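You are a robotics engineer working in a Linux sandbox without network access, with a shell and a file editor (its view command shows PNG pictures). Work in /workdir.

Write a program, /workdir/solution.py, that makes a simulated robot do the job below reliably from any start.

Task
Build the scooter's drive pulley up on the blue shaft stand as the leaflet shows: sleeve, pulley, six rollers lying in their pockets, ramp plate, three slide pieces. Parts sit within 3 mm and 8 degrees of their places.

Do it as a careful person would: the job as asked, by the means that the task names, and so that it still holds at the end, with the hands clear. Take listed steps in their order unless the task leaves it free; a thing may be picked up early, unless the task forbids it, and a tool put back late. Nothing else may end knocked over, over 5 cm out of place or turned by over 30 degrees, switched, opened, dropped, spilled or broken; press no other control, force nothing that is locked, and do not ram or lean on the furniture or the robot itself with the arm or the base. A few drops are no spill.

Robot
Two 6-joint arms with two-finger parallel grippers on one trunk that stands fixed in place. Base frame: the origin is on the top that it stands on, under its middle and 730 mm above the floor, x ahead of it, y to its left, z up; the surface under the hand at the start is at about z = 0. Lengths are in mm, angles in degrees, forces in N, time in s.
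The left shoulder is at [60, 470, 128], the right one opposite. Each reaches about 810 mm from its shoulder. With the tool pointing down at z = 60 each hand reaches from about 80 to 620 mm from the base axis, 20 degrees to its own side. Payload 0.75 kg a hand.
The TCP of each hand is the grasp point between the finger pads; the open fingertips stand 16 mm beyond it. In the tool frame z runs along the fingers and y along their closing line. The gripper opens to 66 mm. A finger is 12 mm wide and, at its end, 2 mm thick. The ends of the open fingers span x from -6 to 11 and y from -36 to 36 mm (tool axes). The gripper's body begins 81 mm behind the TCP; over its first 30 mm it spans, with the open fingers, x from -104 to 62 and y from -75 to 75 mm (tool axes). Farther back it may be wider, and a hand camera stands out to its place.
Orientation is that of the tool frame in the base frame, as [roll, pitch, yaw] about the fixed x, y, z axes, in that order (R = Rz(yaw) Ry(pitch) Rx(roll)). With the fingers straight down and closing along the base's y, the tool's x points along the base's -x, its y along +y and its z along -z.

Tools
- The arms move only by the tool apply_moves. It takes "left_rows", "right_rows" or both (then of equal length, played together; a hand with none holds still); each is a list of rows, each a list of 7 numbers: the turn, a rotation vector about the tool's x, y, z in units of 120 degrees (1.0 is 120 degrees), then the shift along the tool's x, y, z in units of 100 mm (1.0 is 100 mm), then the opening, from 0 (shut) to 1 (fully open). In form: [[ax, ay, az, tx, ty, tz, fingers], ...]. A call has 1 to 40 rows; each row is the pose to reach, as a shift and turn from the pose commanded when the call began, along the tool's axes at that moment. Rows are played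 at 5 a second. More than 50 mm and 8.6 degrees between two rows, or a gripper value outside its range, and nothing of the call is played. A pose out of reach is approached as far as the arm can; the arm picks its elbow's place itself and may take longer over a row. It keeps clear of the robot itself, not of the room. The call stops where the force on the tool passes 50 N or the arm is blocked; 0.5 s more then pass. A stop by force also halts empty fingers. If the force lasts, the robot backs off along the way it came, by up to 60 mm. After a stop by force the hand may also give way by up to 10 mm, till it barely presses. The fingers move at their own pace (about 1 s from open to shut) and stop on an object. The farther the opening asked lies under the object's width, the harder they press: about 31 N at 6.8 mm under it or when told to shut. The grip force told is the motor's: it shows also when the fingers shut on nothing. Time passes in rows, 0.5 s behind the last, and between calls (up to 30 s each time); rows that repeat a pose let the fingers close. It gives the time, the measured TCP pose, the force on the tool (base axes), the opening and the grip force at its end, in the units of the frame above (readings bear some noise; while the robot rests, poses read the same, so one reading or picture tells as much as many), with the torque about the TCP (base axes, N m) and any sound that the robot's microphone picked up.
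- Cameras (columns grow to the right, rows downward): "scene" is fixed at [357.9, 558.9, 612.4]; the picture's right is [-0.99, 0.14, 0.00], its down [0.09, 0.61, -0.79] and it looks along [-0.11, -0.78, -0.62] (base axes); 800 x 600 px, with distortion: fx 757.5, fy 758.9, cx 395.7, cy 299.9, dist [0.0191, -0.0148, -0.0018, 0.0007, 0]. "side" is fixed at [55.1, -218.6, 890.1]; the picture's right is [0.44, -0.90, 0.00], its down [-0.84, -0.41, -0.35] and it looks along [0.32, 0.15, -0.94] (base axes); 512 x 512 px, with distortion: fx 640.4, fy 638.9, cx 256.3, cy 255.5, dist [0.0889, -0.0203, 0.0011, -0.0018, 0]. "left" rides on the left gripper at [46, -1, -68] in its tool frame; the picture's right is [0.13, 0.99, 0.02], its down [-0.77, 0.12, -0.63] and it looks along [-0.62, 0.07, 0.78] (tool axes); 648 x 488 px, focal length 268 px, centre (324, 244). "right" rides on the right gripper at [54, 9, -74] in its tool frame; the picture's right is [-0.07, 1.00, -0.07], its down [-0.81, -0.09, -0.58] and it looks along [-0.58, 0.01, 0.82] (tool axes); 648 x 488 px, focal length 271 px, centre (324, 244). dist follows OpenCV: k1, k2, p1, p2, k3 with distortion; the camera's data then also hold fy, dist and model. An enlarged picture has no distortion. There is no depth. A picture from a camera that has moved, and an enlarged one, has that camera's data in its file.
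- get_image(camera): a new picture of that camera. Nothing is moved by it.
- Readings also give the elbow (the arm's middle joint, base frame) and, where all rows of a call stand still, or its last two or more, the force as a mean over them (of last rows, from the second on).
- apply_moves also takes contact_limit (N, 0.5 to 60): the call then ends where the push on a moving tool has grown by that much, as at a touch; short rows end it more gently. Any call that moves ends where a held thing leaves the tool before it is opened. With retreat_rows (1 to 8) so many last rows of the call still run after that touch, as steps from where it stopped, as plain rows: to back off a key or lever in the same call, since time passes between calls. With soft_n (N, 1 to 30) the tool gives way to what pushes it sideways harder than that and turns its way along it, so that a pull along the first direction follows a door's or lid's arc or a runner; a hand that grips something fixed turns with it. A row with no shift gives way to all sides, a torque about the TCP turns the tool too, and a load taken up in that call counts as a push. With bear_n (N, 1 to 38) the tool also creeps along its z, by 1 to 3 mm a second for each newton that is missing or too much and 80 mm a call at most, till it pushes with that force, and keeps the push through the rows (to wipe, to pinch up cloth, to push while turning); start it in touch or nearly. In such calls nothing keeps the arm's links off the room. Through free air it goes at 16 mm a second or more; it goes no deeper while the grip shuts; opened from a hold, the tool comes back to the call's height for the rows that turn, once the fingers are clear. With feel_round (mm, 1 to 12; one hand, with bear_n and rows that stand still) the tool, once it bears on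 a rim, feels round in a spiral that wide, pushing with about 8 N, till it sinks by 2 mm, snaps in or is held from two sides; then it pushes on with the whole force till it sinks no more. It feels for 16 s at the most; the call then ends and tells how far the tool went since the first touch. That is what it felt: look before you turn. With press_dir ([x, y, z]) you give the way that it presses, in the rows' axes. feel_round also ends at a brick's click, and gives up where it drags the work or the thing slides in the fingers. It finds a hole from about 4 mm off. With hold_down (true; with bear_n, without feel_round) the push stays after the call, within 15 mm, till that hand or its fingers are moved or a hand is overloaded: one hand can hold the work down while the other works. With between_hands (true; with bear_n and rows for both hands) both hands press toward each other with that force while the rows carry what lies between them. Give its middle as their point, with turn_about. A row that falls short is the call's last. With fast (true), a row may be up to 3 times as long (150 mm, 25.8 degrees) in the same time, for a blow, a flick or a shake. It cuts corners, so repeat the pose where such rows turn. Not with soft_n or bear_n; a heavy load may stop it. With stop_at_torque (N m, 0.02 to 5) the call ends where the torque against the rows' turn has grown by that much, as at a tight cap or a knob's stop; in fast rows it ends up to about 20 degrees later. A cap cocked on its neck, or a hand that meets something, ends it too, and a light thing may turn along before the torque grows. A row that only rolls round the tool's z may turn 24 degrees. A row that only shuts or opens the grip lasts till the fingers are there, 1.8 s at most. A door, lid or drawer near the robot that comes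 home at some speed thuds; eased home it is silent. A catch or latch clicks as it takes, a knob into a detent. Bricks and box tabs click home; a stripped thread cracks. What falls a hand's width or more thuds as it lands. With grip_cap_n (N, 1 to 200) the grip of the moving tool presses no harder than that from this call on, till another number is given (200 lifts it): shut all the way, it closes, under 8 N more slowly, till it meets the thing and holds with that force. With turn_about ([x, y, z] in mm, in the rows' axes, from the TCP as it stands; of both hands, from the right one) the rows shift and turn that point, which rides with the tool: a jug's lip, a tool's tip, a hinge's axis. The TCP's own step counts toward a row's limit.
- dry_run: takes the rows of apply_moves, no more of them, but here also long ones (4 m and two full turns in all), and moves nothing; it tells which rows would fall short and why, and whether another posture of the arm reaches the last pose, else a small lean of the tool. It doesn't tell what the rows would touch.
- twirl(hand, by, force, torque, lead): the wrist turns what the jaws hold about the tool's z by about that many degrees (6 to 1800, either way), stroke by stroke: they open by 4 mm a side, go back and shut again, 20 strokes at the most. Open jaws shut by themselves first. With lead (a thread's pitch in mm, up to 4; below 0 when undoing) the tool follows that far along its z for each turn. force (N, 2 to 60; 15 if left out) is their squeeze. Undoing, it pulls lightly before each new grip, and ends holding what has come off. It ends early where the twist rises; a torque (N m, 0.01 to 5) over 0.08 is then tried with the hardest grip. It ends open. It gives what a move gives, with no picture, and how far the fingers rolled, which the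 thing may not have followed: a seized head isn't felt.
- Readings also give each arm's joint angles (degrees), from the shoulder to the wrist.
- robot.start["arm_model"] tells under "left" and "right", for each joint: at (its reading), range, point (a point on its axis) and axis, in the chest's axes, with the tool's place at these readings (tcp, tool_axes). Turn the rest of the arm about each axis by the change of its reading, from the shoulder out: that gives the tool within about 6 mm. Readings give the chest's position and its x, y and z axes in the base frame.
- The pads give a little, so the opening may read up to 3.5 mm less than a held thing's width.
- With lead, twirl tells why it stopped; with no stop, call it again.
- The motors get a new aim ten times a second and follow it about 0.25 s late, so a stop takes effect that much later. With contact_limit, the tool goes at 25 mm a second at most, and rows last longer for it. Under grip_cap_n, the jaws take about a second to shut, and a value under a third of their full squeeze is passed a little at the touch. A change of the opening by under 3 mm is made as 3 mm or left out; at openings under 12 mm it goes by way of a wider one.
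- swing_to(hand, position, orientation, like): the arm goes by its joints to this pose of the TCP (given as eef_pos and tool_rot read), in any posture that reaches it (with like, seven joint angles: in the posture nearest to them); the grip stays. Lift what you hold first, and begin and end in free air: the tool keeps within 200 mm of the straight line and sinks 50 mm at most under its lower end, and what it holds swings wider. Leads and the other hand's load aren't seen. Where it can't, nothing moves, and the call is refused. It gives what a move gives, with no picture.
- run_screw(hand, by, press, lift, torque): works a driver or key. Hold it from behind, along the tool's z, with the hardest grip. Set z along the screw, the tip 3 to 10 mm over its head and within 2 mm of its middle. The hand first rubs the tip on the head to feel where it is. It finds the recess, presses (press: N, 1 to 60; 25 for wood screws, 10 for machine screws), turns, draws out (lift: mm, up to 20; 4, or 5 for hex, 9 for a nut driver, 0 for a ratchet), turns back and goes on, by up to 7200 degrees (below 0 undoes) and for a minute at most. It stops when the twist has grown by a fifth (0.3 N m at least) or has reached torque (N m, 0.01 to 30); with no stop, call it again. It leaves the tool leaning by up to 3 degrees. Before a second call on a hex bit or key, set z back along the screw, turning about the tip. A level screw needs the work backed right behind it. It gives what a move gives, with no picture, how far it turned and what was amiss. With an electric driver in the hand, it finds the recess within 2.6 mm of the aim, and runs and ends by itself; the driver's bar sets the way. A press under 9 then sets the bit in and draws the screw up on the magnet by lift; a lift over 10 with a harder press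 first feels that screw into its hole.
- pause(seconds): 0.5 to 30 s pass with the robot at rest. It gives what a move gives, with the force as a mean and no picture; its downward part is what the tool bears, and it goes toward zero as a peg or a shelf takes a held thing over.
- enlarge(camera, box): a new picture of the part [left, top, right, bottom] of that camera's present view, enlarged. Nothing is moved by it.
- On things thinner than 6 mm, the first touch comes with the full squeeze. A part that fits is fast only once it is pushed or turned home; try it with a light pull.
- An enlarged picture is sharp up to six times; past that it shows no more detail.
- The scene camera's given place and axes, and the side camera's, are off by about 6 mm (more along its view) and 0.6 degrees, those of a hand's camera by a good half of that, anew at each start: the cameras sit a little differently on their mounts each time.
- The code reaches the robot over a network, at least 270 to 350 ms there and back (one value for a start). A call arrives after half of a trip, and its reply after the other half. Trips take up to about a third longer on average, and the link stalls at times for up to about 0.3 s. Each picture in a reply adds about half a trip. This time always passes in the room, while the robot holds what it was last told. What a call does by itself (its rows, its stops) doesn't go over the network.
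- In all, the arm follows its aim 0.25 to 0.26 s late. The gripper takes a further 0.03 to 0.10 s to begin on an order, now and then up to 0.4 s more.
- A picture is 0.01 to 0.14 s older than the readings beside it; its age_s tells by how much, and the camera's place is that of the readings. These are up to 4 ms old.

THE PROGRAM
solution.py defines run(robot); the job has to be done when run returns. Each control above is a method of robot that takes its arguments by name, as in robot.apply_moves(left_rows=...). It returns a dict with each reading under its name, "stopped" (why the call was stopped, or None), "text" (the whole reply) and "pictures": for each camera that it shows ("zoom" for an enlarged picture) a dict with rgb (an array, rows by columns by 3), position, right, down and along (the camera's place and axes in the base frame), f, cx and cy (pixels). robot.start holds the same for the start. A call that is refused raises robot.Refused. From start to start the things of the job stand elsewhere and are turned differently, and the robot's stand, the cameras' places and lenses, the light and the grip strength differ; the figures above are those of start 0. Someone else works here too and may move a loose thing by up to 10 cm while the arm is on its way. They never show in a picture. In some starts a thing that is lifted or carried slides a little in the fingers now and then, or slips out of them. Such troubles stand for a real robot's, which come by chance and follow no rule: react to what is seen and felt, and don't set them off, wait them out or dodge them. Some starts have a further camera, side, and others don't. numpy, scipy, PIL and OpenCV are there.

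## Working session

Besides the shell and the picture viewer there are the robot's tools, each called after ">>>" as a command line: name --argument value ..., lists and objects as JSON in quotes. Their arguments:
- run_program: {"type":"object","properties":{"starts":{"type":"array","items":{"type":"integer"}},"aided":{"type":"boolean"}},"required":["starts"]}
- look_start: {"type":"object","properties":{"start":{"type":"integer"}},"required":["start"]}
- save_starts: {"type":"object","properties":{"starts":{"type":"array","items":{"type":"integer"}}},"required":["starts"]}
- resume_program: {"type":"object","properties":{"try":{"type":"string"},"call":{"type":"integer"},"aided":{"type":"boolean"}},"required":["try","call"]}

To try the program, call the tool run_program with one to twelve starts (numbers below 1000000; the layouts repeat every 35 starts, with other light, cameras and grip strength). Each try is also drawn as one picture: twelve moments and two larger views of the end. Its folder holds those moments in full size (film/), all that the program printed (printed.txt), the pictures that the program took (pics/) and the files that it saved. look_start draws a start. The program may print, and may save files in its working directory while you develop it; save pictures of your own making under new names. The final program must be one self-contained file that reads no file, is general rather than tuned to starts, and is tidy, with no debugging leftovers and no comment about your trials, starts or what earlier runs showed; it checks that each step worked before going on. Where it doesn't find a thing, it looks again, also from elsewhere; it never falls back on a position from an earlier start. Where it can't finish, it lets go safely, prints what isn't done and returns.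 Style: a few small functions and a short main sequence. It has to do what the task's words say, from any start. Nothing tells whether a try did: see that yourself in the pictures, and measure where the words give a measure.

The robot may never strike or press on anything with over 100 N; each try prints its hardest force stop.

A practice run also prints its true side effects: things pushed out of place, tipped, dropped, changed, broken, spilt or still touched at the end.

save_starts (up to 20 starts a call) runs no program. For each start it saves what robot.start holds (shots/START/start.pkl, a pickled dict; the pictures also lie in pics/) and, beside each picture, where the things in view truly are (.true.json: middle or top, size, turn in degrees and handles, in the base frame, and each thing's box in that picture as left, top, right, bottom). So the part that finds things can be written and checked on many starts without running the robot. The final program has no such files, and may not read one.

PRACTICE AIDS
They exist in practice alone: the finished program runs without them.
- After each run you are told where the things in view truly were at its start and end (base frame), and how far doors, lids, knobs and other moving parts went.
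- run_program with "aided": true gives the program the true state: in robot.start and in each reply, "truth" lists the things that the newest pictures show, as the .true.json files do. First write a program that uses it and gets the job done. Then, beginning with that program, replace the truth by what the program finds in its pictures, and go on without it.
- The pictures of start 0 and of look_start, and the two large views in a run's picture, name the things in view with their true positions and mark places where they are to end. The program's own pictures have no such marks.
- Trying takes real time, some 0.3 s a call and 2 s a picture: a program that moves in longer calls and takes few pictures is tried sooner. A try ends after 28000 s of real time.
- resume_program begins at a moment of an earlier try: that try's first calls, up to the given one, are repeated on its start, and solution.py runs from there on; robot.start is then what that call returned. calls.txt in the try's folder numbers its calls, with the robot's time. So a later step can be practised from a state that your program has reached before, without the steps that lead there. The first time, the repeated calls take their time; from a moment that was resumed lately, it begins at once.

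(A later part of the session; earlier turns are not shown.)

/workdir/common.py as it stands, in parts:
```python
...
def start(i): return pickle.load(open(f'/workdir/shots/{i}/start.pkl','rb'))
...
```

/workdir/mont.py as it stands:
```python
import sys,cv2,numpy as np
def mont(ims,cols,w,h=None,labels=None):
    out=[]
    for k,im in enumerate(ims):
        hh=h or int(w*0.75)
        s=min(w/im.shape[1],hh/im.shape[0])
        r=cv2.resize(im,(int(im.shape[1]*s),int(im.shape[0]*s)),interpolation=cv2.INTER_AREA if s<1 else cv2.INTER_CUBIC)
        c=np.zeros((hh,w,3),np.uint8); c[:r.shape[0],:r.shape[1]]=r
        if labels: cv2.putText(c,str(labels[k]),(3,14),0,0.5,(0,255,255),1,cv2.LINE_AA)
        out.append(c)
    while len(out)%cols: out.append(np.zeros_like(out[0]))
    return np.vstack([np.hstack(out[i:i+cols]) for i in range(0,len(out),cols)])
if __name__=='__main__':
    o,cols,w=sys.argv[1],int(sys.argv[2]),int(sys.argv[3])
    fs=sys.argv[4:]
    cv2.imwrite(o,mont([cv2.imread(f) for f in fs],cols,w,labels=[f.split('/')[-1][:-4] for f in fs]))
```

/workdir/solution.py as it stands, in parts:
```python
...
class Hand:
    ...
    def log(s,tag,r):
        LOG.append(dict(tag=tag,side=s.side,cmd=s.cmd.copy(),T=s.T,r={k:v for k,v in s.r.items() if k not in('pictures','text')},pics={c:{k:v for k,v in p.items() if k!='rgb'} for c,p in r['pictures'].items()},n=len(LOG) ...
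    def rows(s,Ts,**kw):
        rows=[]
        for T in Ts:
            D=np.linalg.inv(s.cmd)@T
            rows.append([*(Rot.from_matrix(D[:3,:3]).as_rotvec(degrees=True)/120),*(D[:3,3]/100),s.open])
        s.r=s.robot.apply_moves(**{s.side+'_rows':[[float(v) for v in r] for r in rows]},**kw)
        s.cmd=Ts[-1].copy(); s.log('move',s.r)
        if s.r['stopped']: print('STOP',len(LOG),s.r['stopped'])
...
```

View /workdir/v/a.png

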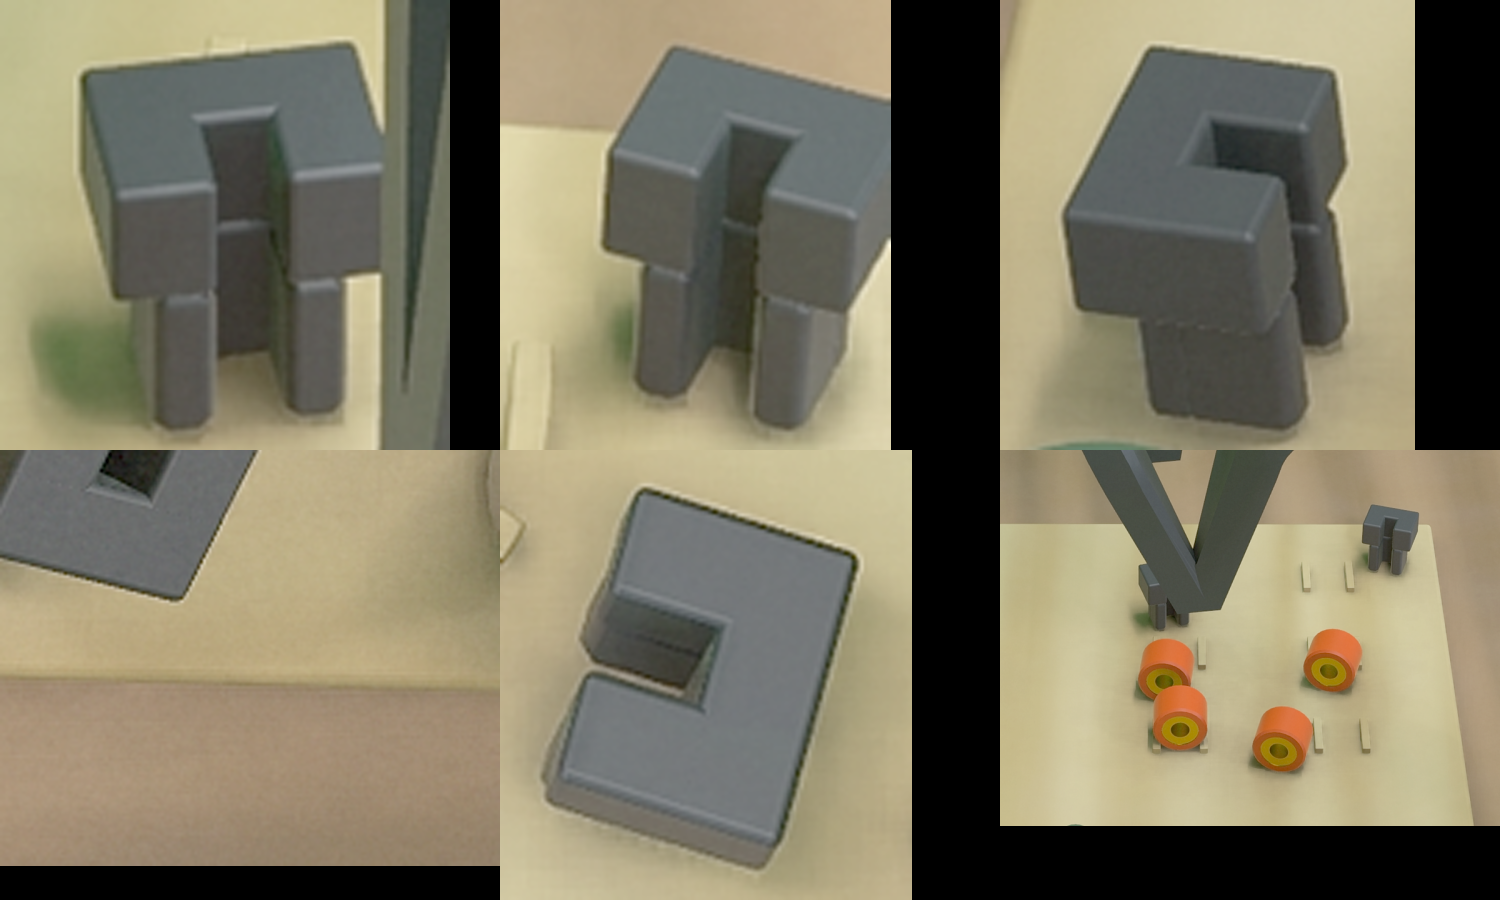

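```bash
mkdir -p /workdir/src; cd /workdir; cat > src/a_base.py <<'E'
"""Builds the scooter's drive pulley on the blue shaft stand.

The parts are found by fitting edge models to the hand cameras' pictures. The same fits
calibrate the soft arms, tell how a part sits in the fingers, and check each step.
Lengths are in mm, angles in degrees; poses are 4x4 matrices in the base frame.
"""
import itertools

import cv2
import numpy as np
from scipy.spatial.transform import Rotation

X, Y, Z = np.eye(3)


class Trouble(Exception):
    """A step did not work out."""


# ---------------------------------------------------------------- poses

def pose(at=(0, 0, 0), turn=(0, 0, 0)):
    """The pose at a point, turned by a rotation vector or a rotation matrix."""
    T = np.eye(4)
    T[:3, :3] = turn if np.ndim(turn) == 2 else cv2.Rodrigues(np.radians(np.array(turn, float)))[0]
    T[:3, 3] = at
    return T


def inverse(T):
    return pose(-T[:3, :3].T @ T[:3, 3], T[:3, :3].T)


def apply(T, points):
    return np.asarray(points) @ T[:3, :3].T + T[:3, 3]


def nudged(T, shift=(0, 0, 0), turn=(0, 0, 0)):
    """T shifted, and turned about its own origin, in the outer axes."""
    return pose(T[:3, 3] + shift, pose(turn=turn)[:3, :3] @ T[:3, :3])


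def gap(A, B):
    """The shift and turn (six numbers) that nudge A onto B."""
    return np.r_[B[:3, 3] - A[:3, 3], Rotation.from_matrix(B[:3, :3] @ A[:3, :3].T).as_rotvec(degrees=True)]


def length(v):
    return np.linalg.norm(v, axis=-1)


def unit(v):
    return v / (length(v)[..., None] + 1e-12)


def heading(v):
    return np.degrees(np.arctan2(v[1], v[0]))


def angle(a, b):
    return np.degrees(np.arccos(np.clip(unit(a) @ unit(b), -1, 1)))


def swing(a, b):
    """The shortest turn from direction a to direction b."""
    return unit(np.cross(a, b)) * angle(a, b)
E
cat > geo.py <<'E'
# offline: parametric shapes and their fit
import sys,json; sys.path.insert(0,'/workdir')
exec(open('/workdir/src/a_base.py').read())
from mont import mont
def ring(r,z,n=None,a0=0,a1=360):
    a=np.radians(np.linspace(a0,a1,(n or 60)+1)); p=np.c_[r*np.cos(a),r*np.sin(a),np.full(len(a),z)]
    return np.stack([p[:-1],p[1:]],1)
def line(*c,n=6):
    p=np.vstack([np.linspace(a,b,n+3)[1:-1][None] for a,b in zip(c,c[1:])])
    return np.stack([p[:,:-1],p[:,1:]],2).reshape(-1,2,3)
def mirror(*e): e=np.vstack(e); return np.vstack([e,e*[1,-1,1]])
def around(n,e,first=0): return np.vstack([apply(pose(turn=Z*(first+360*k/n)),e) for k in range(n)])
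def sector(p,n,first=0):
    r=np.hypot(p[...,0],p[...,1]); s=2*np.pi/n; a=(np.arctan2(p[...,1],p[...,0])-np.radians(first)+s/2)%s-s/2
    return r,r*np.cos(a),np.abs(r*np.sin(a)),p[...,2]
class View:
    def __init__(s,f):
        c=json.load(open(f+'.json')); s.bgr=cv2.imread(f+'.png'); s.name=f
        s.T=pose(c['position'],Rotation.from_matrix(np.array([c['right'],c['down'],c['along']]).T).as_matrix()); s.T0=s.T.copy()
        s.f=c['f']; s.c=np.array([c['cx'],c['cy']])
        s.img=cv2.GaussianBlur(np.sqrt(s.bgr.astype(np.float32)+8)*16,(0,0),0.8)
    def proj(s,P):
        q=(P-s.T[:3,3])@s.T[:3,:3]; return s.c+s.f*q[...,:2]/q[...,2:]
def limbs(L,eye):
    out=[np.zeros((0,2,3))]
    for r,z0,z1 in L:
        d=np.hypot(*eye[:2]); b=np.arccos(min(1,r/d))
        for a in np.arctan2(eye[1],eye[0])+np.array([-b,b]):
            out.append(line([r*np.cos(a),r*np.sin(a),z0],[r*np.cos(a),r*np.sin(a),z1],n=12))
    return np.vstack(out)
def visible(E,inside,eye):
    P=E.mean(1); t=np.r_[np.arange(0.8,8,.4),np.arange(8,130,1.)]
    return ~inside(P[:,None]+unit(eye-P)[:,None]*t[:,None]).any(1)
def search(v,u,n,R):
    t=np.arange(-R-1,R+2); tg=n[:,::-1]*[1,-1]
    pr=sum(cv2.remap(v.img,(u[:,None]+n[:,None]*t[:,None]+k*tg[:,None]).astype(np.float32),None,cv2.INTER_LINEAR,borderMode=cv2.BORDER_REPLICATE) for k in(-2,0,2))/3
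    g=length(pr[:,2:]-pr[:,:-2])/2; t=t[1:-1]
    pk=(g[:,1:-1]>g[:,:-2])&(g[:,1:-1]>=g[:,2:])&(g[:,1:-1]>2.5)
    off=t[1:-1]+0.5*(g[:,:-2]-g[:,2:])/np.minimum(g[:,:-2]-2*g[:,1:-1]+g[:,2:],-1e-6)*pk
    sc=np.where(pk,np.sqrt(g[:,1:-1])*np.exp(-.5*(off/(R*.6))**2),0); k=sc.argmax(1); i=np.arange(len(u))
    return off[i,k],sc[i,k]>0
def fit(make,par,free,obs,s=0.98,sched=(14,10,8,6,5,4,3,3,2,2),nfix=2,rs=0.6):
    """obs: list of [view,T]; every observation has its own translation and a tight prior on its turn and depth"""
    T0=[o[1].copy() for o in obs]; p0=dict(par)
    def pts(par,v,T):
        E,L,ins=make(type('P',(),par)); eye=apply(inverse(T),v.T[:3,3])/s
        E=np.vstack([E,limbs(L,eye)]); return E,ins,eye,v.proj(apply(T,E*s))
    for it,R in enumerate(sched):
        fr=free if it>=nfix else []; N=len(fr)+6*len(obs); H=np.zeros((N,N)); b=np.zeros(N); rms=[]
        for k,(v,T) in enumerate(obs):
            E,ins,eye,U=pts(par,v,T); u=U.mean(1); n=unit(U[:,1]-U[:,0])[:,::-1]*[1,-1]
            ok=visible(E,ins,eye)&(u>3).all(1)&(u<np.array(v.bgr.shape[1::-1])-4).all(1)
            d,f=search(v,u,n,R); w=(ok&f)/(1+(d/(R*.35))**2); Jm=np.zeros((len(u),N))
            for j,name in enumerate(fr): Jm[:,j]=((pts({**par,name:par[name]+.01},v,T)[3].mean(1)-u)*n).sum(1)/.01
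            o=len(fr)+6*k
            for j,e in enumerate(np.eye(6)*.01): Jm[:,o+j]=((v.proj(apply(nudged(T,e[:3],e[3:]),E*s)).mean(1)-u)*n).sum(1)/.01
            H+=Jm.T@(Jm*w[:,None])/30; b+=Jm.T@(w*d)/30
            ray=unit(T[:3,3]-v.T[:3,3]); W=np.zeros((6,6)); W[:3,:3]=np.outer(ray,ray)/2**2+np.eye(3)*1e-4; W[3:,3:]=np.diag([1/rs**2,1/rs**2,1/25])
            H[o:o+6,o:o+6]+=W; b[o:o+6]+=W@gap(T,T0[k]); rms.append(round(float((abs(d[ok&f])<1).sum()/ok.sum()),2))
        for j,name in enumerate(fr): H[j,j]+=.1; b[j]+=.1*(p0[name]-par[name])
        x=np.linalg.solve(H,b)
        for j,name in enumerate(fr): par[name]+=x[j]
        for k,o in enumerate(obs): e=x[len(fr)+6*k:][:6]; o[1]=nudged(o[1],e[:3],e[3:])
    if sched: print({k:round(float(v),2) for k,v in par.items()},rms,[np.round(gap(a,o[1]),1).tolist() for a,o in zip(T0,obs)])
    ims=[]
    for v,T in obs:
        E,ins,eye,U=pts(par,v,T); ok=visible(E,ins,eye); u=U.mean(1)
        lo=np.maximum(u.min(0)-12,0).astype(int); hi=(u.max(0)+12).astype(int); im=(255*(v.bgr[lo[1]:hi[1],lo[0]:hi[0]]/255)**.7).astype(np.uint8); z=900/max(im.shape[:2])
        im=cv2.resize(im,None,fx=z,fy=z,interpolation=cv2.INTER_CUBIC)
        for p in (u[ok]-lo+.5)*z-.5: cv2.circle(im,tuple((p*16).astype(int).tolist()),24,(255,0,255),-1,cv2.LINE_AA,4)
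        ims.append(im)
    return ims
def at(v,T,body,px,s=.98):
    """shift T so that the body point falls on a pixel"""
    P=apply(T,np.array(body)*s); q=apply(inverse(v.T),P); q2=np.r_[(np.array(px)-v.c)/v.f,1]*q[2]
    return [v,nudged(T,apply(v.T,q2)-P)]
def pulley(p):
    E=np.vstack([ring(57.5,p.zf,90),ring(57.5,p.zf0,90),ring(p.ro,p.zf,90),ring(p.ro,44-p.c,90),ring(p.ro-p.c,44,90),ring(p.ri,44,90),ring(p.ri,p.zw,90),ring(p.rb,p.zh),ring(p.rh-p.ch,p.zh),ring(p.rh,p.zh-p.ch),
      around(3,np.vstack([mirror(line([p.rr,p.wr,p.zw],[p.rr,p.wr,p.zr],[p.ri,p.wr,p.zr]))])),
      around(6,np.vstack([mirror(line([p.rh,p.wp2,p.zw],[p.rt-2,p.wp2,p.zw]),line([p.rh,p.wp,p.zw2],[p.rt-6,p.wp,p.zw2]),line([p.rh,p.wp,p.zp],[p.rp-2,p.wp,p.zp])),ring(p.rp,p.zp,6,-13,13),ring(p.rh,p.zp,6,-24,24)]),30)])
    def ins(q):
        r,a,b,z=sector(q,6,30); _,a3,b3,_=sector(q,3)
        top=np.select([r<p.rb,r<p.rh,(b3<p.wr)&(a3>p.rr)&(r<p.ri),(r<p.ri)&(b<p.wp+.4),r<p.ri,r<p.ro,r<57.5],[-1,p.zh-.8,p.zr,np.interp(r,[p.rp,p.rt],[p.zp,p.zw]),p.zw-1,43.7,p.zf],-1)
        return (z<top)&(z>np.interp(r,[18,57.5],[0,p.zf0]))
    return E,[(p.ro,p.zf,43),(p.rh,p.zw,p.zh-1)],ins
def plate(p):
    h=np.degrees(np.arcsin(p.w/48.5)); x=48.5*np.cos(np.radians(h))
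    E=np.vstack([around(3,np.vstack([ring(48.5,z,30,h,120-h),line([x,p.w,z],[p.rn,p.w,z],[p.rn,-p.w,z],[x,-p.w,z])])) for z in (0,p.t)]+[ring(p.rb,p.h),ring(p.rb,0),ring(p.r-p.c,p.h),ring(p.r,p.h-p.c),ring(p.r,p.t)])
    def ins(q):
        r,a,b,z=sector(q,3); return (z>0)&(r>p.rb)&(((r<p.r)&(z<p.h-.7))|((r<48.5)&(z<p.t)&((a<p.rn)|(b>p.w))))
    return E,[(p.r,p.t,12)],ins
def stand(p):
    E=np.vstack([ring(62,p.z0,90),ring(p.r1,p.t,90),ring(p.r,p.t+.3,30),ring(p.r,p.zc,30),ring(p.rt,64,30)])
    def ins(q):
        r,a,b,z=sector(q,3); return (z>0)&(((r<62)&(z<p.t-.7))|((z<64)&(r<np.interp(z,[p.zc,64],[p.r,p.rt])-.1)))
    return E,[(p.r,p.t,p.zc)],ins
def sleeve(p):
    E=np.vstack([ring(12,p.z0),ring(12,p.zc),ring(p.rt,36),ring(p.rb,36)])
    def ins(q):
        r,a,b,z=sector(q,3); return (z>0)&(z<36)&(r>p.rb)&(r<np.interp(z,[p.zc,36],[12,p.rt])-.1)
    return E,[(12,0,p.zc)],ins
def slide(p):
    def prism(x0,w,z0,z1):
        c=[(x0,0),(x0,w),(p.x1,w),(p.x1,p.ws),(p.xs,p.ws),(p.xs,0)]
        return mirror(*[line(*[(*a,z) for a in c]) for z in(z0,z1)],*[line((*a,z0),(*a,z1)) for a in c[1:-1]])
    def ins(q):
        x,y,z=q[...,0],abs(q[...,1]),q[...,2]
        return (x<p.x1)&((x<p.xs)|(y>p.ws))&(z>0)&(z<p.h)&np.where(z>p.zh,(x>-p.x1)&(y<p.w),(x>p.xl)&(y<p.wl))
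    return np.vstack([prism(-p.x1,p.w,p.zh,p.h),prism(p.xl,p.wl,0,p.zh)]),[],ins
E
cat > /tmp/a.py <<'E'
import sys; sys.path.insert(0,'/workdir')
from geo import *
Q='runs/003_start0/pics/'
V={k:View(Q+'%03d_zoom'%k) for k in range(3,12)}
T=pose([273,101,8],Z*112)
par=dict(zf=14,zf0=12,ro=53.5,c=.6,ri=51,zw=25,rb=12.6,zh=35,rh=18,ch=1.2,rr=43.5,wr=1.8,zr=44,wp=8.5,wp2=9.8,zw2=23.5,zp=15,rp=33,rt=48)
for y in (112,112+30,112+60,112+90):
    o=at(V[4],pose([273,101,8],Z*y),[0,0,35],[246,231]);print(y,V[4].proj(apply(o[1],[48,0,44])))
    o=at(V[5],pose([377,-226,8],Z*(y-16)),[0,0,13],[266,230]);print(y-16,V[5].proj(apply(o[1],[42,0,3])))
E
python3 /tmp/a.py
```

```text
112 [ 46.073503   204.06688697]
96 [102.65597457 188.60998134]
142 [ 56.01573161 296.11115303]
126 [ 98.55525499 269.54057957]
172 [115.69905782 368.07111953]
156 [138.19973495 344.32764583]
202 [209.45227502 399.42459081]
186 [211.57380684 392.23268448]
```

```bash
cd /workdir; cat > /tmp/a.py <<'E'
import sys; sys.path.insert(0,'/workdir')
from geo import *
Q='runs/003_start0/pics/'
V={k:View(Q+'%03d_zoom'%k) for k in range(3,12)}
T=pose([273,101,8],Z*112)
par=dict(zf=12,zf0=9,ro=53.,c=.8,ri=50,zw=22,rb=12.6,zh=35,rh=18,ch=1.2,rr=43.5,wr=1.8,zr=44,wp=8.5,wp2=9.8,zw2=20.5,zp=13,rp=31,rt=47)
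ims=fit(pulley,par,list(par),[at(V[4],T,[0,0,35],[245,231]),at(V[7],T,[0,0,35],[397,257])],nfix=1,rs=.3,sched=(14,10,10,8,8,6,6,5,4,3,3,2,2))
cv2.imwrite('v/a.png',mont(ims,2,900,900))
E
python3 /tmp/a.py
```

```text
{'zf': 13.52, 'zf0': 11.11, 'ro': 52.78, 'c': -0.0, 'ri': 50.71, 'zw': 23.94, 'rb': 12.35, 'zh': 35.95, 'rh': 18.56, 'ch': 1.03, 'rr': 42.24, 'wr': 1.28, 'zr': 45.22, 'wp': 8.5, 'wp2': 9.94, 'zw2': 22.16, 'zp': 13.83, 'rp': 33.46, 'rt': 47.0} [0.87, 0.75] [[0.7, 0.7, -2.0, -0.0, 0.0, -0.2], [0.1, 2.1, 1.8, -0.1, -0.2, 0.3]]
```

View /workdir/v/a.png

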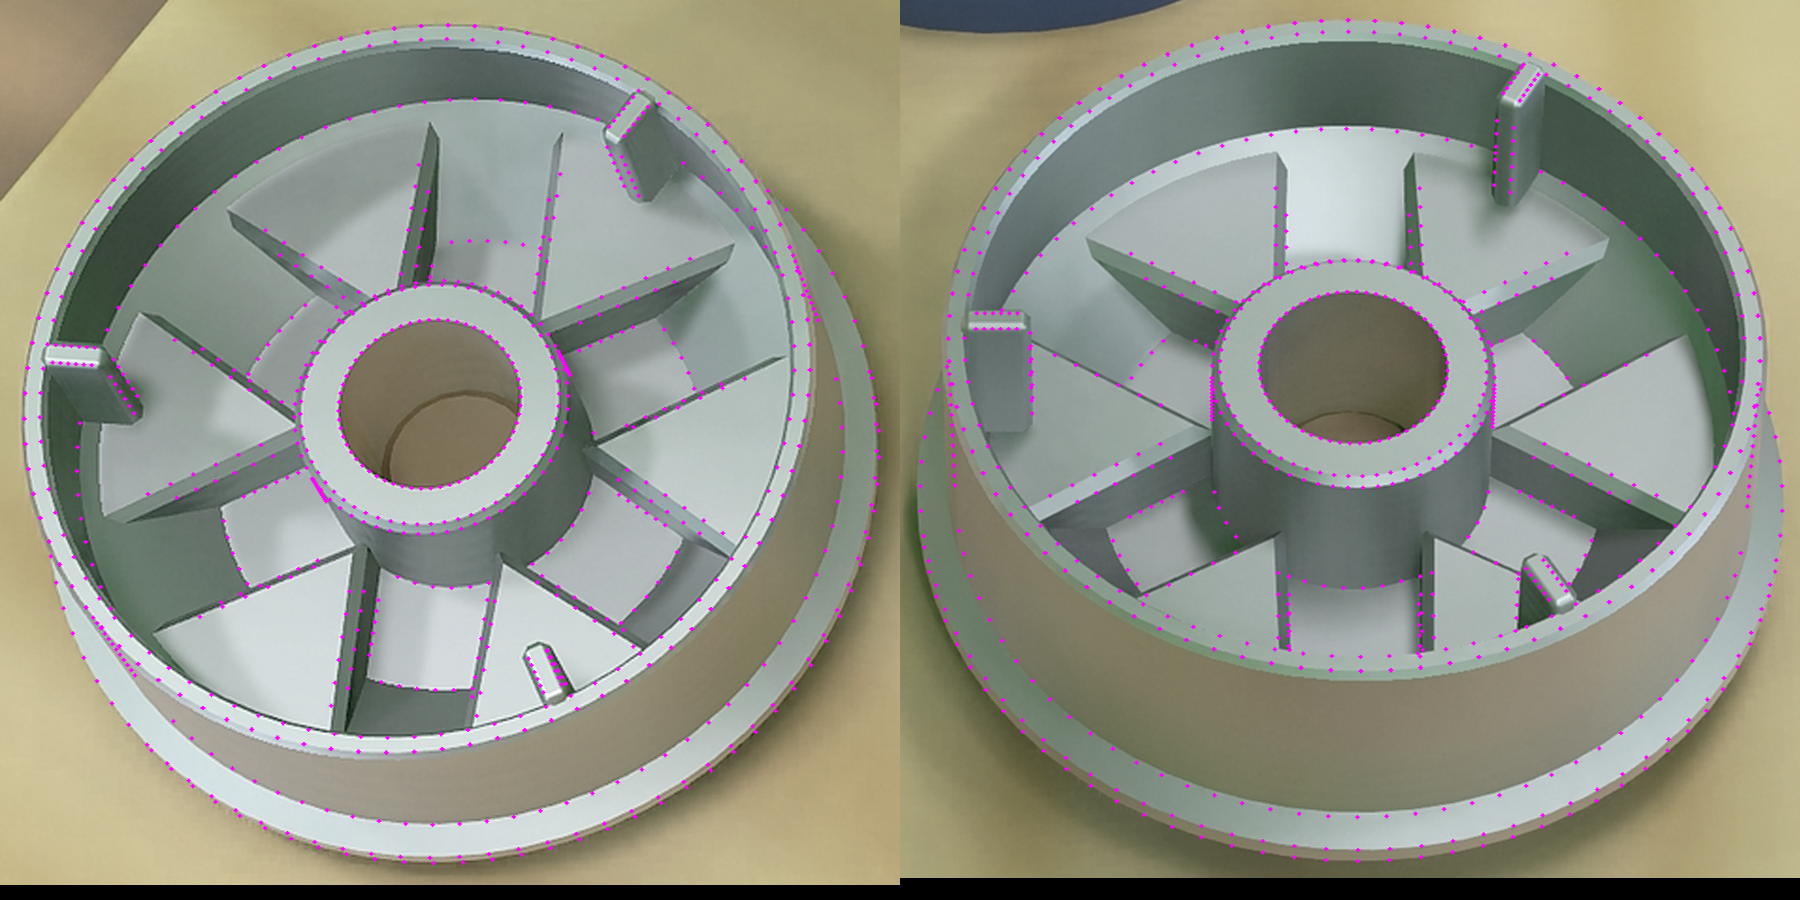

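```bash
cd /workdir; python3 - <<'E'
s=open('geo.py').read()
s=s.replace("ring(p.ro,44-p.c,90),ring(p.ro-p.c,44,90),ring(p.ri,44,90),ring(p.ri,p.zw,90)","ring(p.ro,p.zt,90),ring(p.ri,p.zti,90),ring(p.ri,p.zi,90)").replace("p.zw-1,43.7,","p.zw-1,p.zt,")
open('geo.py','w').write(s)
E
cat > /tmp/a.py <<'E'
import sys; sys.path.insert(0,'/workdir')
from geo import *
Q='runs/003_start0/pics/';P='runs/005_start0/pics/'
V={k:View(Q+'%03d_zoom'%k) for k in range(3,12)}
T=pose([273,101,8],Z*112)
par={'zf': 13., 'zf0': 10.6, 'ro': 53, 'zt': 42.3,'zti':42.3,'zi':23.5, 'ri': 50., 'zw': 22.5, 'rb': 12.35, 'zh': 35.3, 'rh': 18.56, 'ch': 1.03, 'rr': 42, 'wr': 2, 'zr': 43.6, 'wp': 8.5, 'wp2': 9.94, 'zw2': 21., 'zp': 13.2, 'rp': 33.46, 'rt': 47.0}
ims=fit(pulley,par,[k for k in par if k!='zr'],[at(V[4],T,[0,0,35],[245,231]),at(V[7],T,[0,0,35],[397,257])],nfix=2,rs=.3,sched=(8,6,5,5,4,4,3,3,2,2))[1:]
T=pose([377,-226,8],Z*96)
par=dict(w=7.5,rn=38,t=3,rb=7.5,h=13,r=15,c=1)
ims+=fit(plate,par,[k for k in par if k!='h'],[at(V[5],T,[0,0,13],[266,230]),at(V[8],T,[0,0,13],[420,123])],rs=.3)[1:]
T=pose([301,-51,8])
par=dict(z0=.5,r1=61.3,t=10,r=7,zc=61,rt=4)
ims+=fit(stand,par,list(par),[at(V[9],T,[0,0,64],[393,122]),at(V[8],T,[0,0,64],[761,380])],rs=.3)[:1]
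T=pose([423,-76,8])
par=dict(z0=.5,zc=34.5,rt=10.5,rb=7.5)
ims+=fit(sleeve,par,list(par),[at(V[8],T,[0,0,36],[241,447]),at(V[3],T,[0,0,36],[131,387])],rs=.3,sched=(8,6,5,4,3,3,2,2))[:1]
par=dict(x1=7.5,w=10,ws=2.6,xs=0,h=23,zh=14,xl=-3.5,wl=6.5)
ims+=fit(slide,par,[k for k in par if k!='h'],[at(V[8],pose([416,-132,8],Z*161),[0,0,23],[277,328]),at(V[6],pose([245,-240,8],Z*98),[0,0,23],[425,268]),at(V[10],pose([153,-263,8],Z*65),[0,0,23],[628,100])],rs=.3,sched=(8,6,5,4,3,3,2,2))[:2]
cv2.imwrite('v/a.png',mont(ims,3,640,560))
E
python3 /tmp/a.py
```

```text
{'zf': 12.14, 'zf0': 9.75, 'ro': 52.83, 'zt': 42.71, 'zti': 41.76, 'zi': 24.19, 'ri': 49.99, 'zw': 22.51, 'rb': 12.37, 'zh': 34.66, 'rh': 18.58, 'ch': 1.03, 'rr': 42.24, 'wr': 1.38, 'zr': 43.6, 'wp': 8.5, 'wp2': 9.97, 'zw2': 20.91, 'zp': 12.56, 'rp': 33.52, 'rt': 47.0} [0.87, 0.71] [[0.9, 1.0, -1.3, -0.0, 0.0, -0.1], [0.0, 1.4, 2.1, -0.1, -0.2, 0.3]]
{'w': 7.44, 'rn': 36.56, 't': 2.91, 'rb': 7.34, 'h': 13.0, 'r': 15.02, 'c': 1.06} [0.96, 0.76] [[0.5, 0.1, -0.8, -0.0, 0.0, 0.6], [-0.4, 0.4, 0.1, -0.0, -0.1, 0.7]]
{'z0': -1.21, 'r1': 62.39, 't': 10.8, 'r': 7.01, 'zc': 61.38, 'rt': 4.5} [0.74, 0.81] [[0.2, 0.0, 0.2, 0.0, -0.1, -0.0], [-0.6, 0.2, -0.0, 0.0, -0.1, 0.0]]
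{'z0': 0.73, 'zc': 34.91, 'rt': 10.84, 'rb': 7.63} [0.64, 0.86] [[-0.1, 0.2, -0.1, -0.0, -0.0, -0.0], [0.2, 0.4, 0.1, -0.0, -0.0, 0.0]]
{'x1': 7.39, 'w': 9.81, 'ws': 2.63, 'xs': -0.01, 'h': 23.0, 'zh': 12.83, 'xl': -3.98, 'wl': 6.68} [0.71, 0.68, 0.77] [[0.1, 0.4, -0.5, -0.0, -0.0, 1.2], [0.4, 0.0, 0.1, 0.0, -0.0, -0.1], [0.7, 0.7, -1.2, -0.0, -0.0, 0.1]]
```

View /workdir/v/a.png

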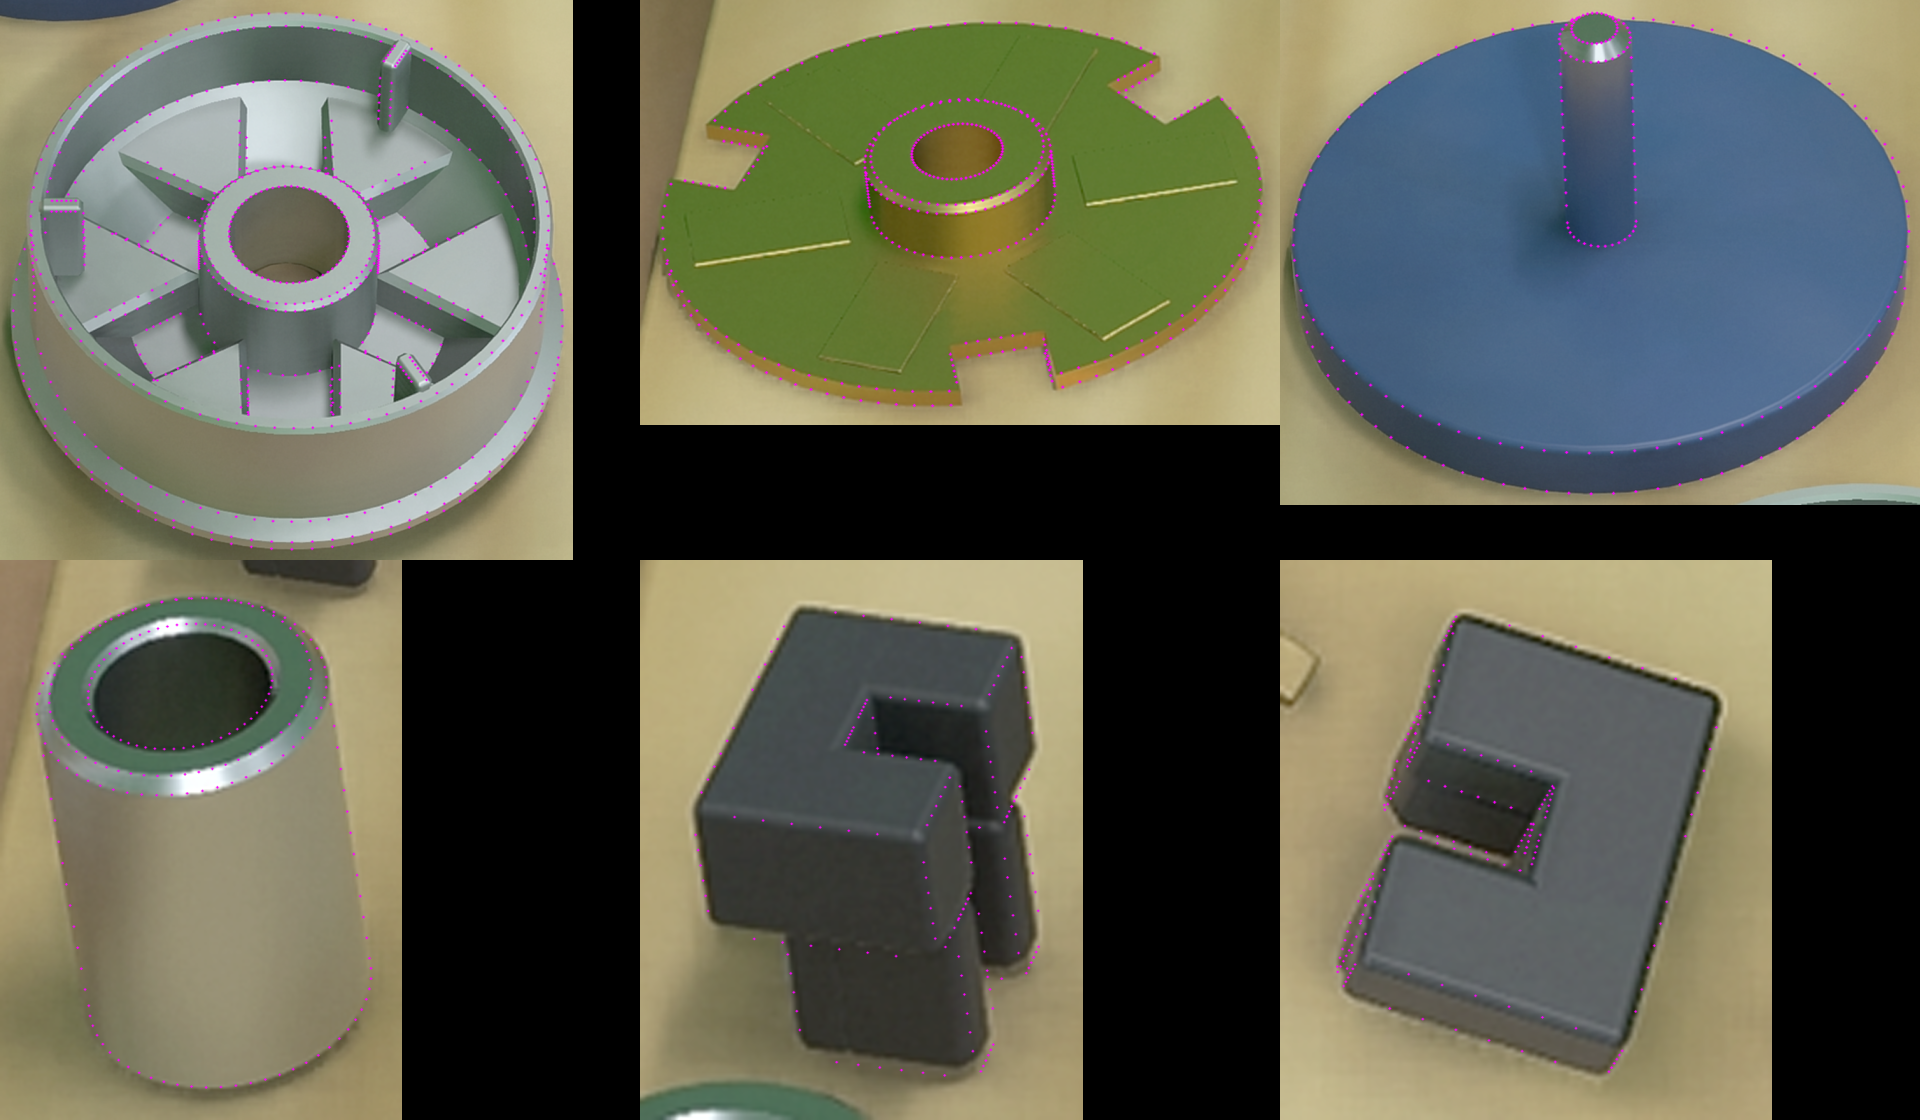

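```bash
cd /workdir; cat > /tmp/a.py <<'E'
import sys; sys.path.insert(0,'/workdir')
from geo import *
P='runs/005_start0/pics/'
ims=[]
for n in ['041_zoom','049_zoom','094_zoom','102_zoom','093_right','040_left']:
    v=View(P+n); im=(255*(v.bgr/255)**.5).astype(np.uint8)
    m=(cv2.GaussianBlur(v.bgr,(0,0),.7).max(2)<75).astype(np.uint8)
    ims.append(im)
cv2.imwrite('v/a.png',mont(ims,3,648,488))
E
python3 /tmp/a.py
```

```text
(no output)
```

View /workdir/v/a.png

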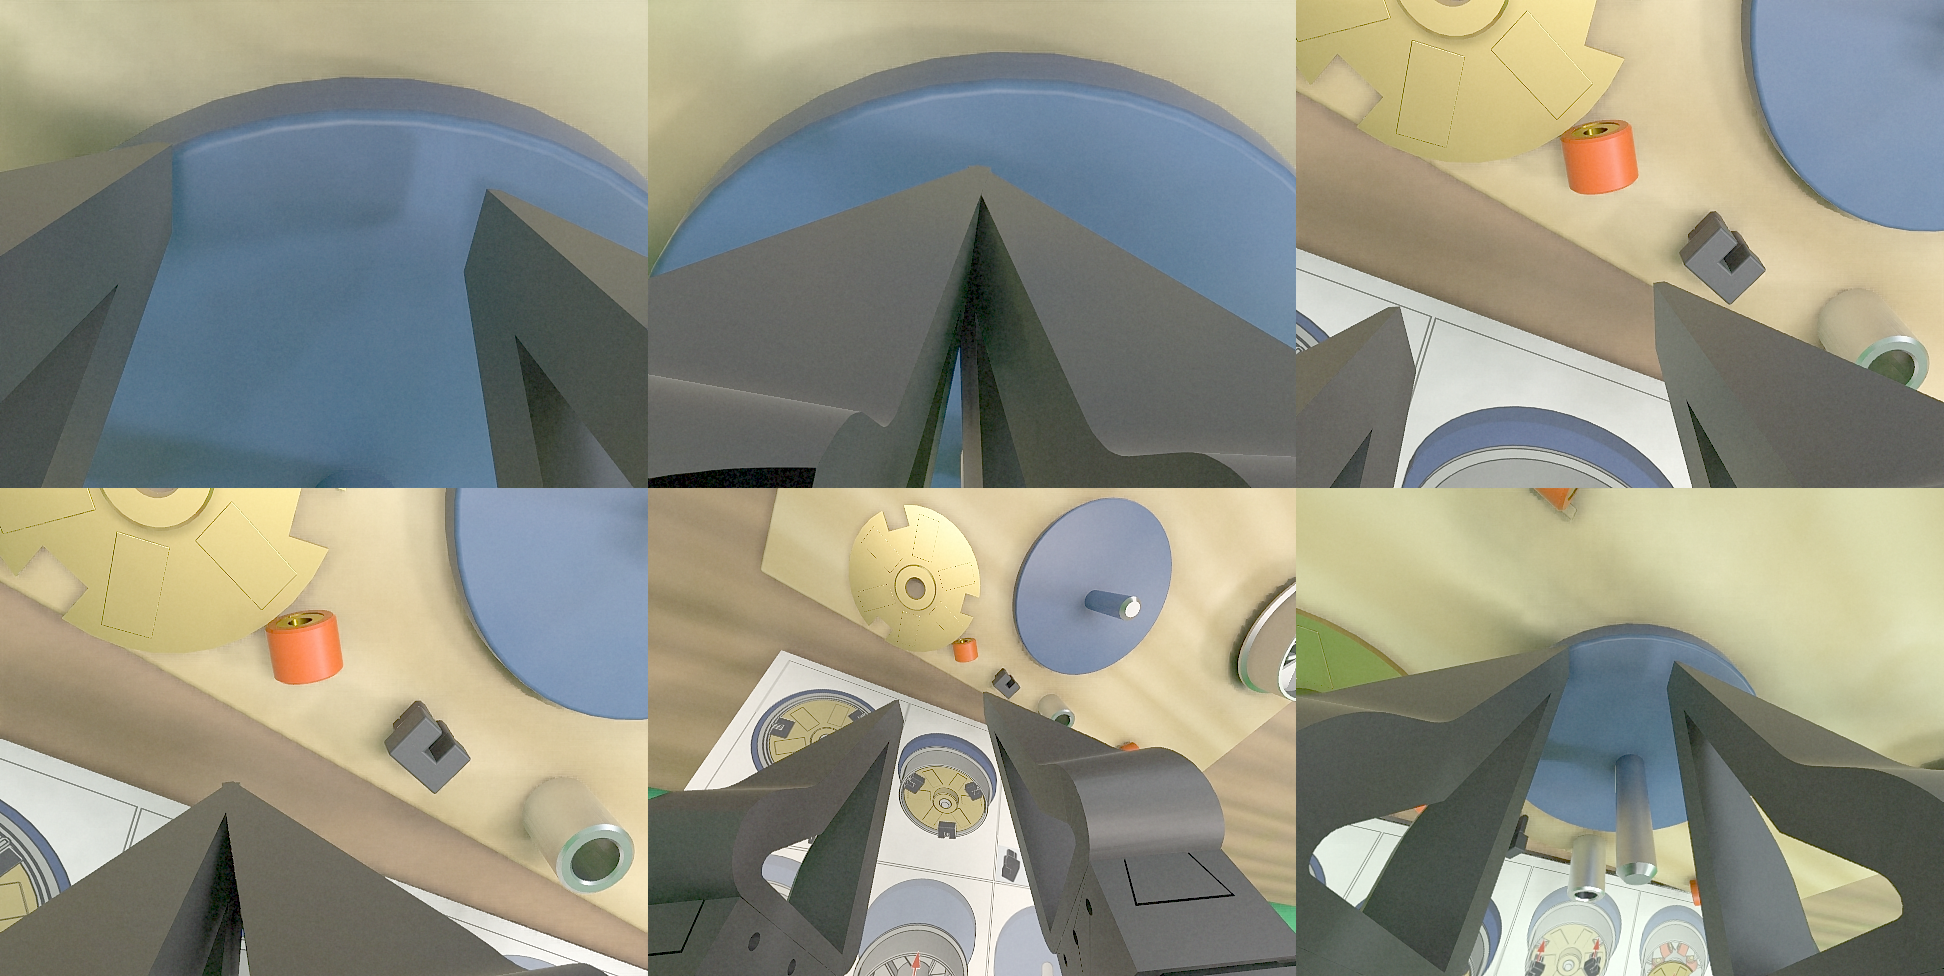

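```bash
cd /workdir; cat > exp_arm.py <<'E'
import pickle,time
UPPER, FORE, HAND, CRANK = 305.94, 300.0, 199.8, 11.31
def shoulder(side): return np.array([60.0, 470.0 if side == 'left' else -470.0, 128.0])
def forward(side, q):
    T = pose(shoulder(side), Z * q[0]) @ pose(turn=Y * (q[1] + CRANK)) @ pose(Z * UPPER, Y * (q[2] - CRANK))
    return T @ pose(Z * FORE, Z * q[3]) @ pose(turn=Y * q[4]) @ pose(Z * HAND, Z * q[5])
def joints(side, T):
    w = T[:3, 3] - HAND * T[:3, 2] - shoulder(side)
    bend = np.arccos(np.clip((w @ w - UPPER ** 2 - FORE ** 2) / (2 * UPPER * FORE), -1, 1))
    lift = np.arctan2(length(w[:2]), w[2]) - np.arctan2(FORE * np.sin(bend), UPPER + FORE * np.cos(bend))
    q = [heading(w), np.degrees(lift) - CRANK, np.degrees(bend) + CRANK]
    R = (pose(turn=Z * q[0]) @ pose(turn=Y * (q[1] + q[2])))[:3, :3].T @ T[:3, :3]
    return np.array(q + [heading(R[:, 2]), angle(R[:, 2], Z), heading([-R[2, 0], R[2, 1]])])
def ok(q): return q[2]>32 and 15<q[4]<122 and abs(q[5])<170 and q[1]<68
LOG=[]
class Arm:
    def __init__(s,robot,side):
        s.robot,s.side=robot,side; s.read(robot.start); s.cmd=s.T.copy(); s.open=1
        s.lag=np.array([[-.28,-.45,-.55,-.3,-.05,-.33],[.28,.95,.9,.3,.3,.33]])  # rising, falling
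    def read(s,r):
        s.r=r; s.T=pose(r[s.side+'_eef_pos'],Rotation.from_euler('xyz',r[s.side+'_tool_rot'],degrees=True).as_matrix()); s.q=joints(s.side,s.T)
    def play(s,qs,hold=1,tag=''):
        at=s.q.copy(); aim=joints(s.side,s.cmd); way=np.zeros(6); rows=[]
        for q in qs:
            go=abs(q-at)>0.04; way[go]=np.sign(q-at)[go]; at[go]=q[go]
            aim[go]=(q-np.where(way>0,*s.lag))[go]
            T=forward(s.side,aim); d=gap(np.eye(4),inverse(s.cmd)@T); rows.append([*(d[3:]/120).tolist(),*(d[:3]/100).tolist(),s.open])
        q0=s.q
        s.read(s.robot.apply_moves(**{s.side+'_rows':rows+rows[-1:]*hold})); s.cmd=T
        lag=s.q-aim
        for j in np.flatnonzero(way):
            k=int(way[j]<0)
            s.lag[k,j]+=0.7*(lag[j]-s.lag[k,j])
        LOG.append(dict(tag=tag,side=s.side,q0=q0,q=s.q,want=qs[-1],aim=aim,way=way,T=s.T,F=s.r[s.side+'_force'],M=s.r[s.side+'_ft_torque'],qr=s.r[s.side+'_joint angles'],stop=s.r['stopped']))
    def go(s,T,step=30,tag='go'):
        a,b=s.q,joints(s.side,T)
        n=int(max(2,length(T[:3,3]-s.T[:3,3])/step*1.5,(abs(b-a)[[0,3,4]].max()+abs(b-a)[5])/8*1.5))+1
        qs=[a+(b-a)*(.5-.5*np.cos(np.pi*k/n)) for k in range(1,n+1)]
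        for i in range(0,n,38): s.play(qs[i:i+38],tag=tag)
    def settle(s,T,n=3):
        e=[gap(s.T,T)[:3].round(1)]
        for i in range(n):
            q=joints(s.side,T)
            keep=abs(q-s.q)<[.15,.12,.15,0,0,.2]; q[keep]=s.q[keep]
            p=forward(s.side,q)[:2,3]; J=np.array([forward(s.side,q+d)[:2,3]-p for d in np.eye(6)[3:5]]).T
            q[3:5]+=np.linalg.solve(J,T[:2,3]-p)
            s.play([q],tag='settle'); e.append(gap(s.T,T)[:3].round(1))
        print(s.side,*e,gap(s.T,T)[3:].round(1))
    def pic(s,box=None):
        r=s.robot.get_image(camera=s.side) if box is None else s.robot.enlarge(camera=s.side,box=box)
        LOG.append(dict(tag='pic',side=s.side,q=s.q,T=s.T,w=s.r[s.side+'_gripper_width'],aim=joints(s.side,s.cmd),pic=list(r['pictures'].values())[0],zoom=box is not None))
def down(at,yaw,lean=0,roll=0): return pose(at,Z*yaw)@pose(turn=Y*(180+lean))@pose(turn=X*roll)
E
cat src/a_base.py exp_arm.py > solution.py; cat >> solution.py <<'E'
def run(robot):
    t0=time.time(); rng=np.random.default_rng(1)
    tr={t['name'].split()[-1]:np.array(t['centre']) for t in robot.start['truth']}
    L,R=Arm(robot,'left'),Arm(robot,'right')
    R.go(down([230,-330,200],0))
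    for A in (L,R):
        k=0
        while k<16:
            c=tr['stand'] if k<9 else tr['pulley' if A is L else 'plate']
            yaw=rng.uniform(-180,180); lean=rng.choice([0,0,rng.uniform(-25,25)])
            T=down(np.r_[c[:2]+rng.uniform(-10,10,2),30],yaw,lean,rng.choice([0,0,0,rng.uniform(-20,20)]))@pose([rng.uniform(5,25),0,-rng.uniform(75,130)])
            front=tr['leaflet'][0]-110
            P=apply(T,[[x,y,z] for x in(-125,62) for y in(-80,80) for z in(-70,)])
            if not ok(joints(A.side,T)) or (P[:,0]-front-P[:,2]*.5).max()>0 and (k<9 or abs(yaw)<60 or (apply(T,[[x,y,-70] for x in(-40,62) for y in(-80,80)]+[[-130,0,-70]])@[1,0,-.5]).max()>front): continue
            A.go(T); A.settle(T,2 if k%2 else 3); A.pic(); k+=1
            if k==9:
                for o in (1,.5,.25):
                    A.open=o;A.play([A.q],hold=4);A.pic([162,110,486,354])
                A.open=1
        A.go(down([230,330 if A is L else -330,200],0))
    print(time.time()-t0)
    pickle.dump(LOG,open('log.pkl','wb'))
E
python3 - <<'E'
exec(open('/workdir/solution.py').read())
L=pickle.load(open('/workdir/runs/005_start0/log.pkl','rb'))
D=[]
for l in L:
    s=l['side'];q=np.array(l['r'][s+'_joint angles'])[[0,1,3,4,5,6]]*([1]*6 if s=='right' else [-1,1,1,-1,1,-1])
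    D.append(np.r_[gap(forward(s,q),l['T']),gap(forward(s,joints(s,l['T'])),l['T'])])
print(np.mean(D,0).round(2),np.std(D,0).round(2))
E
```

```text
[-0.17 -0.07  0.46 -0.01 -0.04  0.    0.    0.    0.    0.   -0.    0.  ] [0.22 0.31 0.37 0.06 0.04 0.06 0.   0.   0.   0.   0.   0.  ]
```

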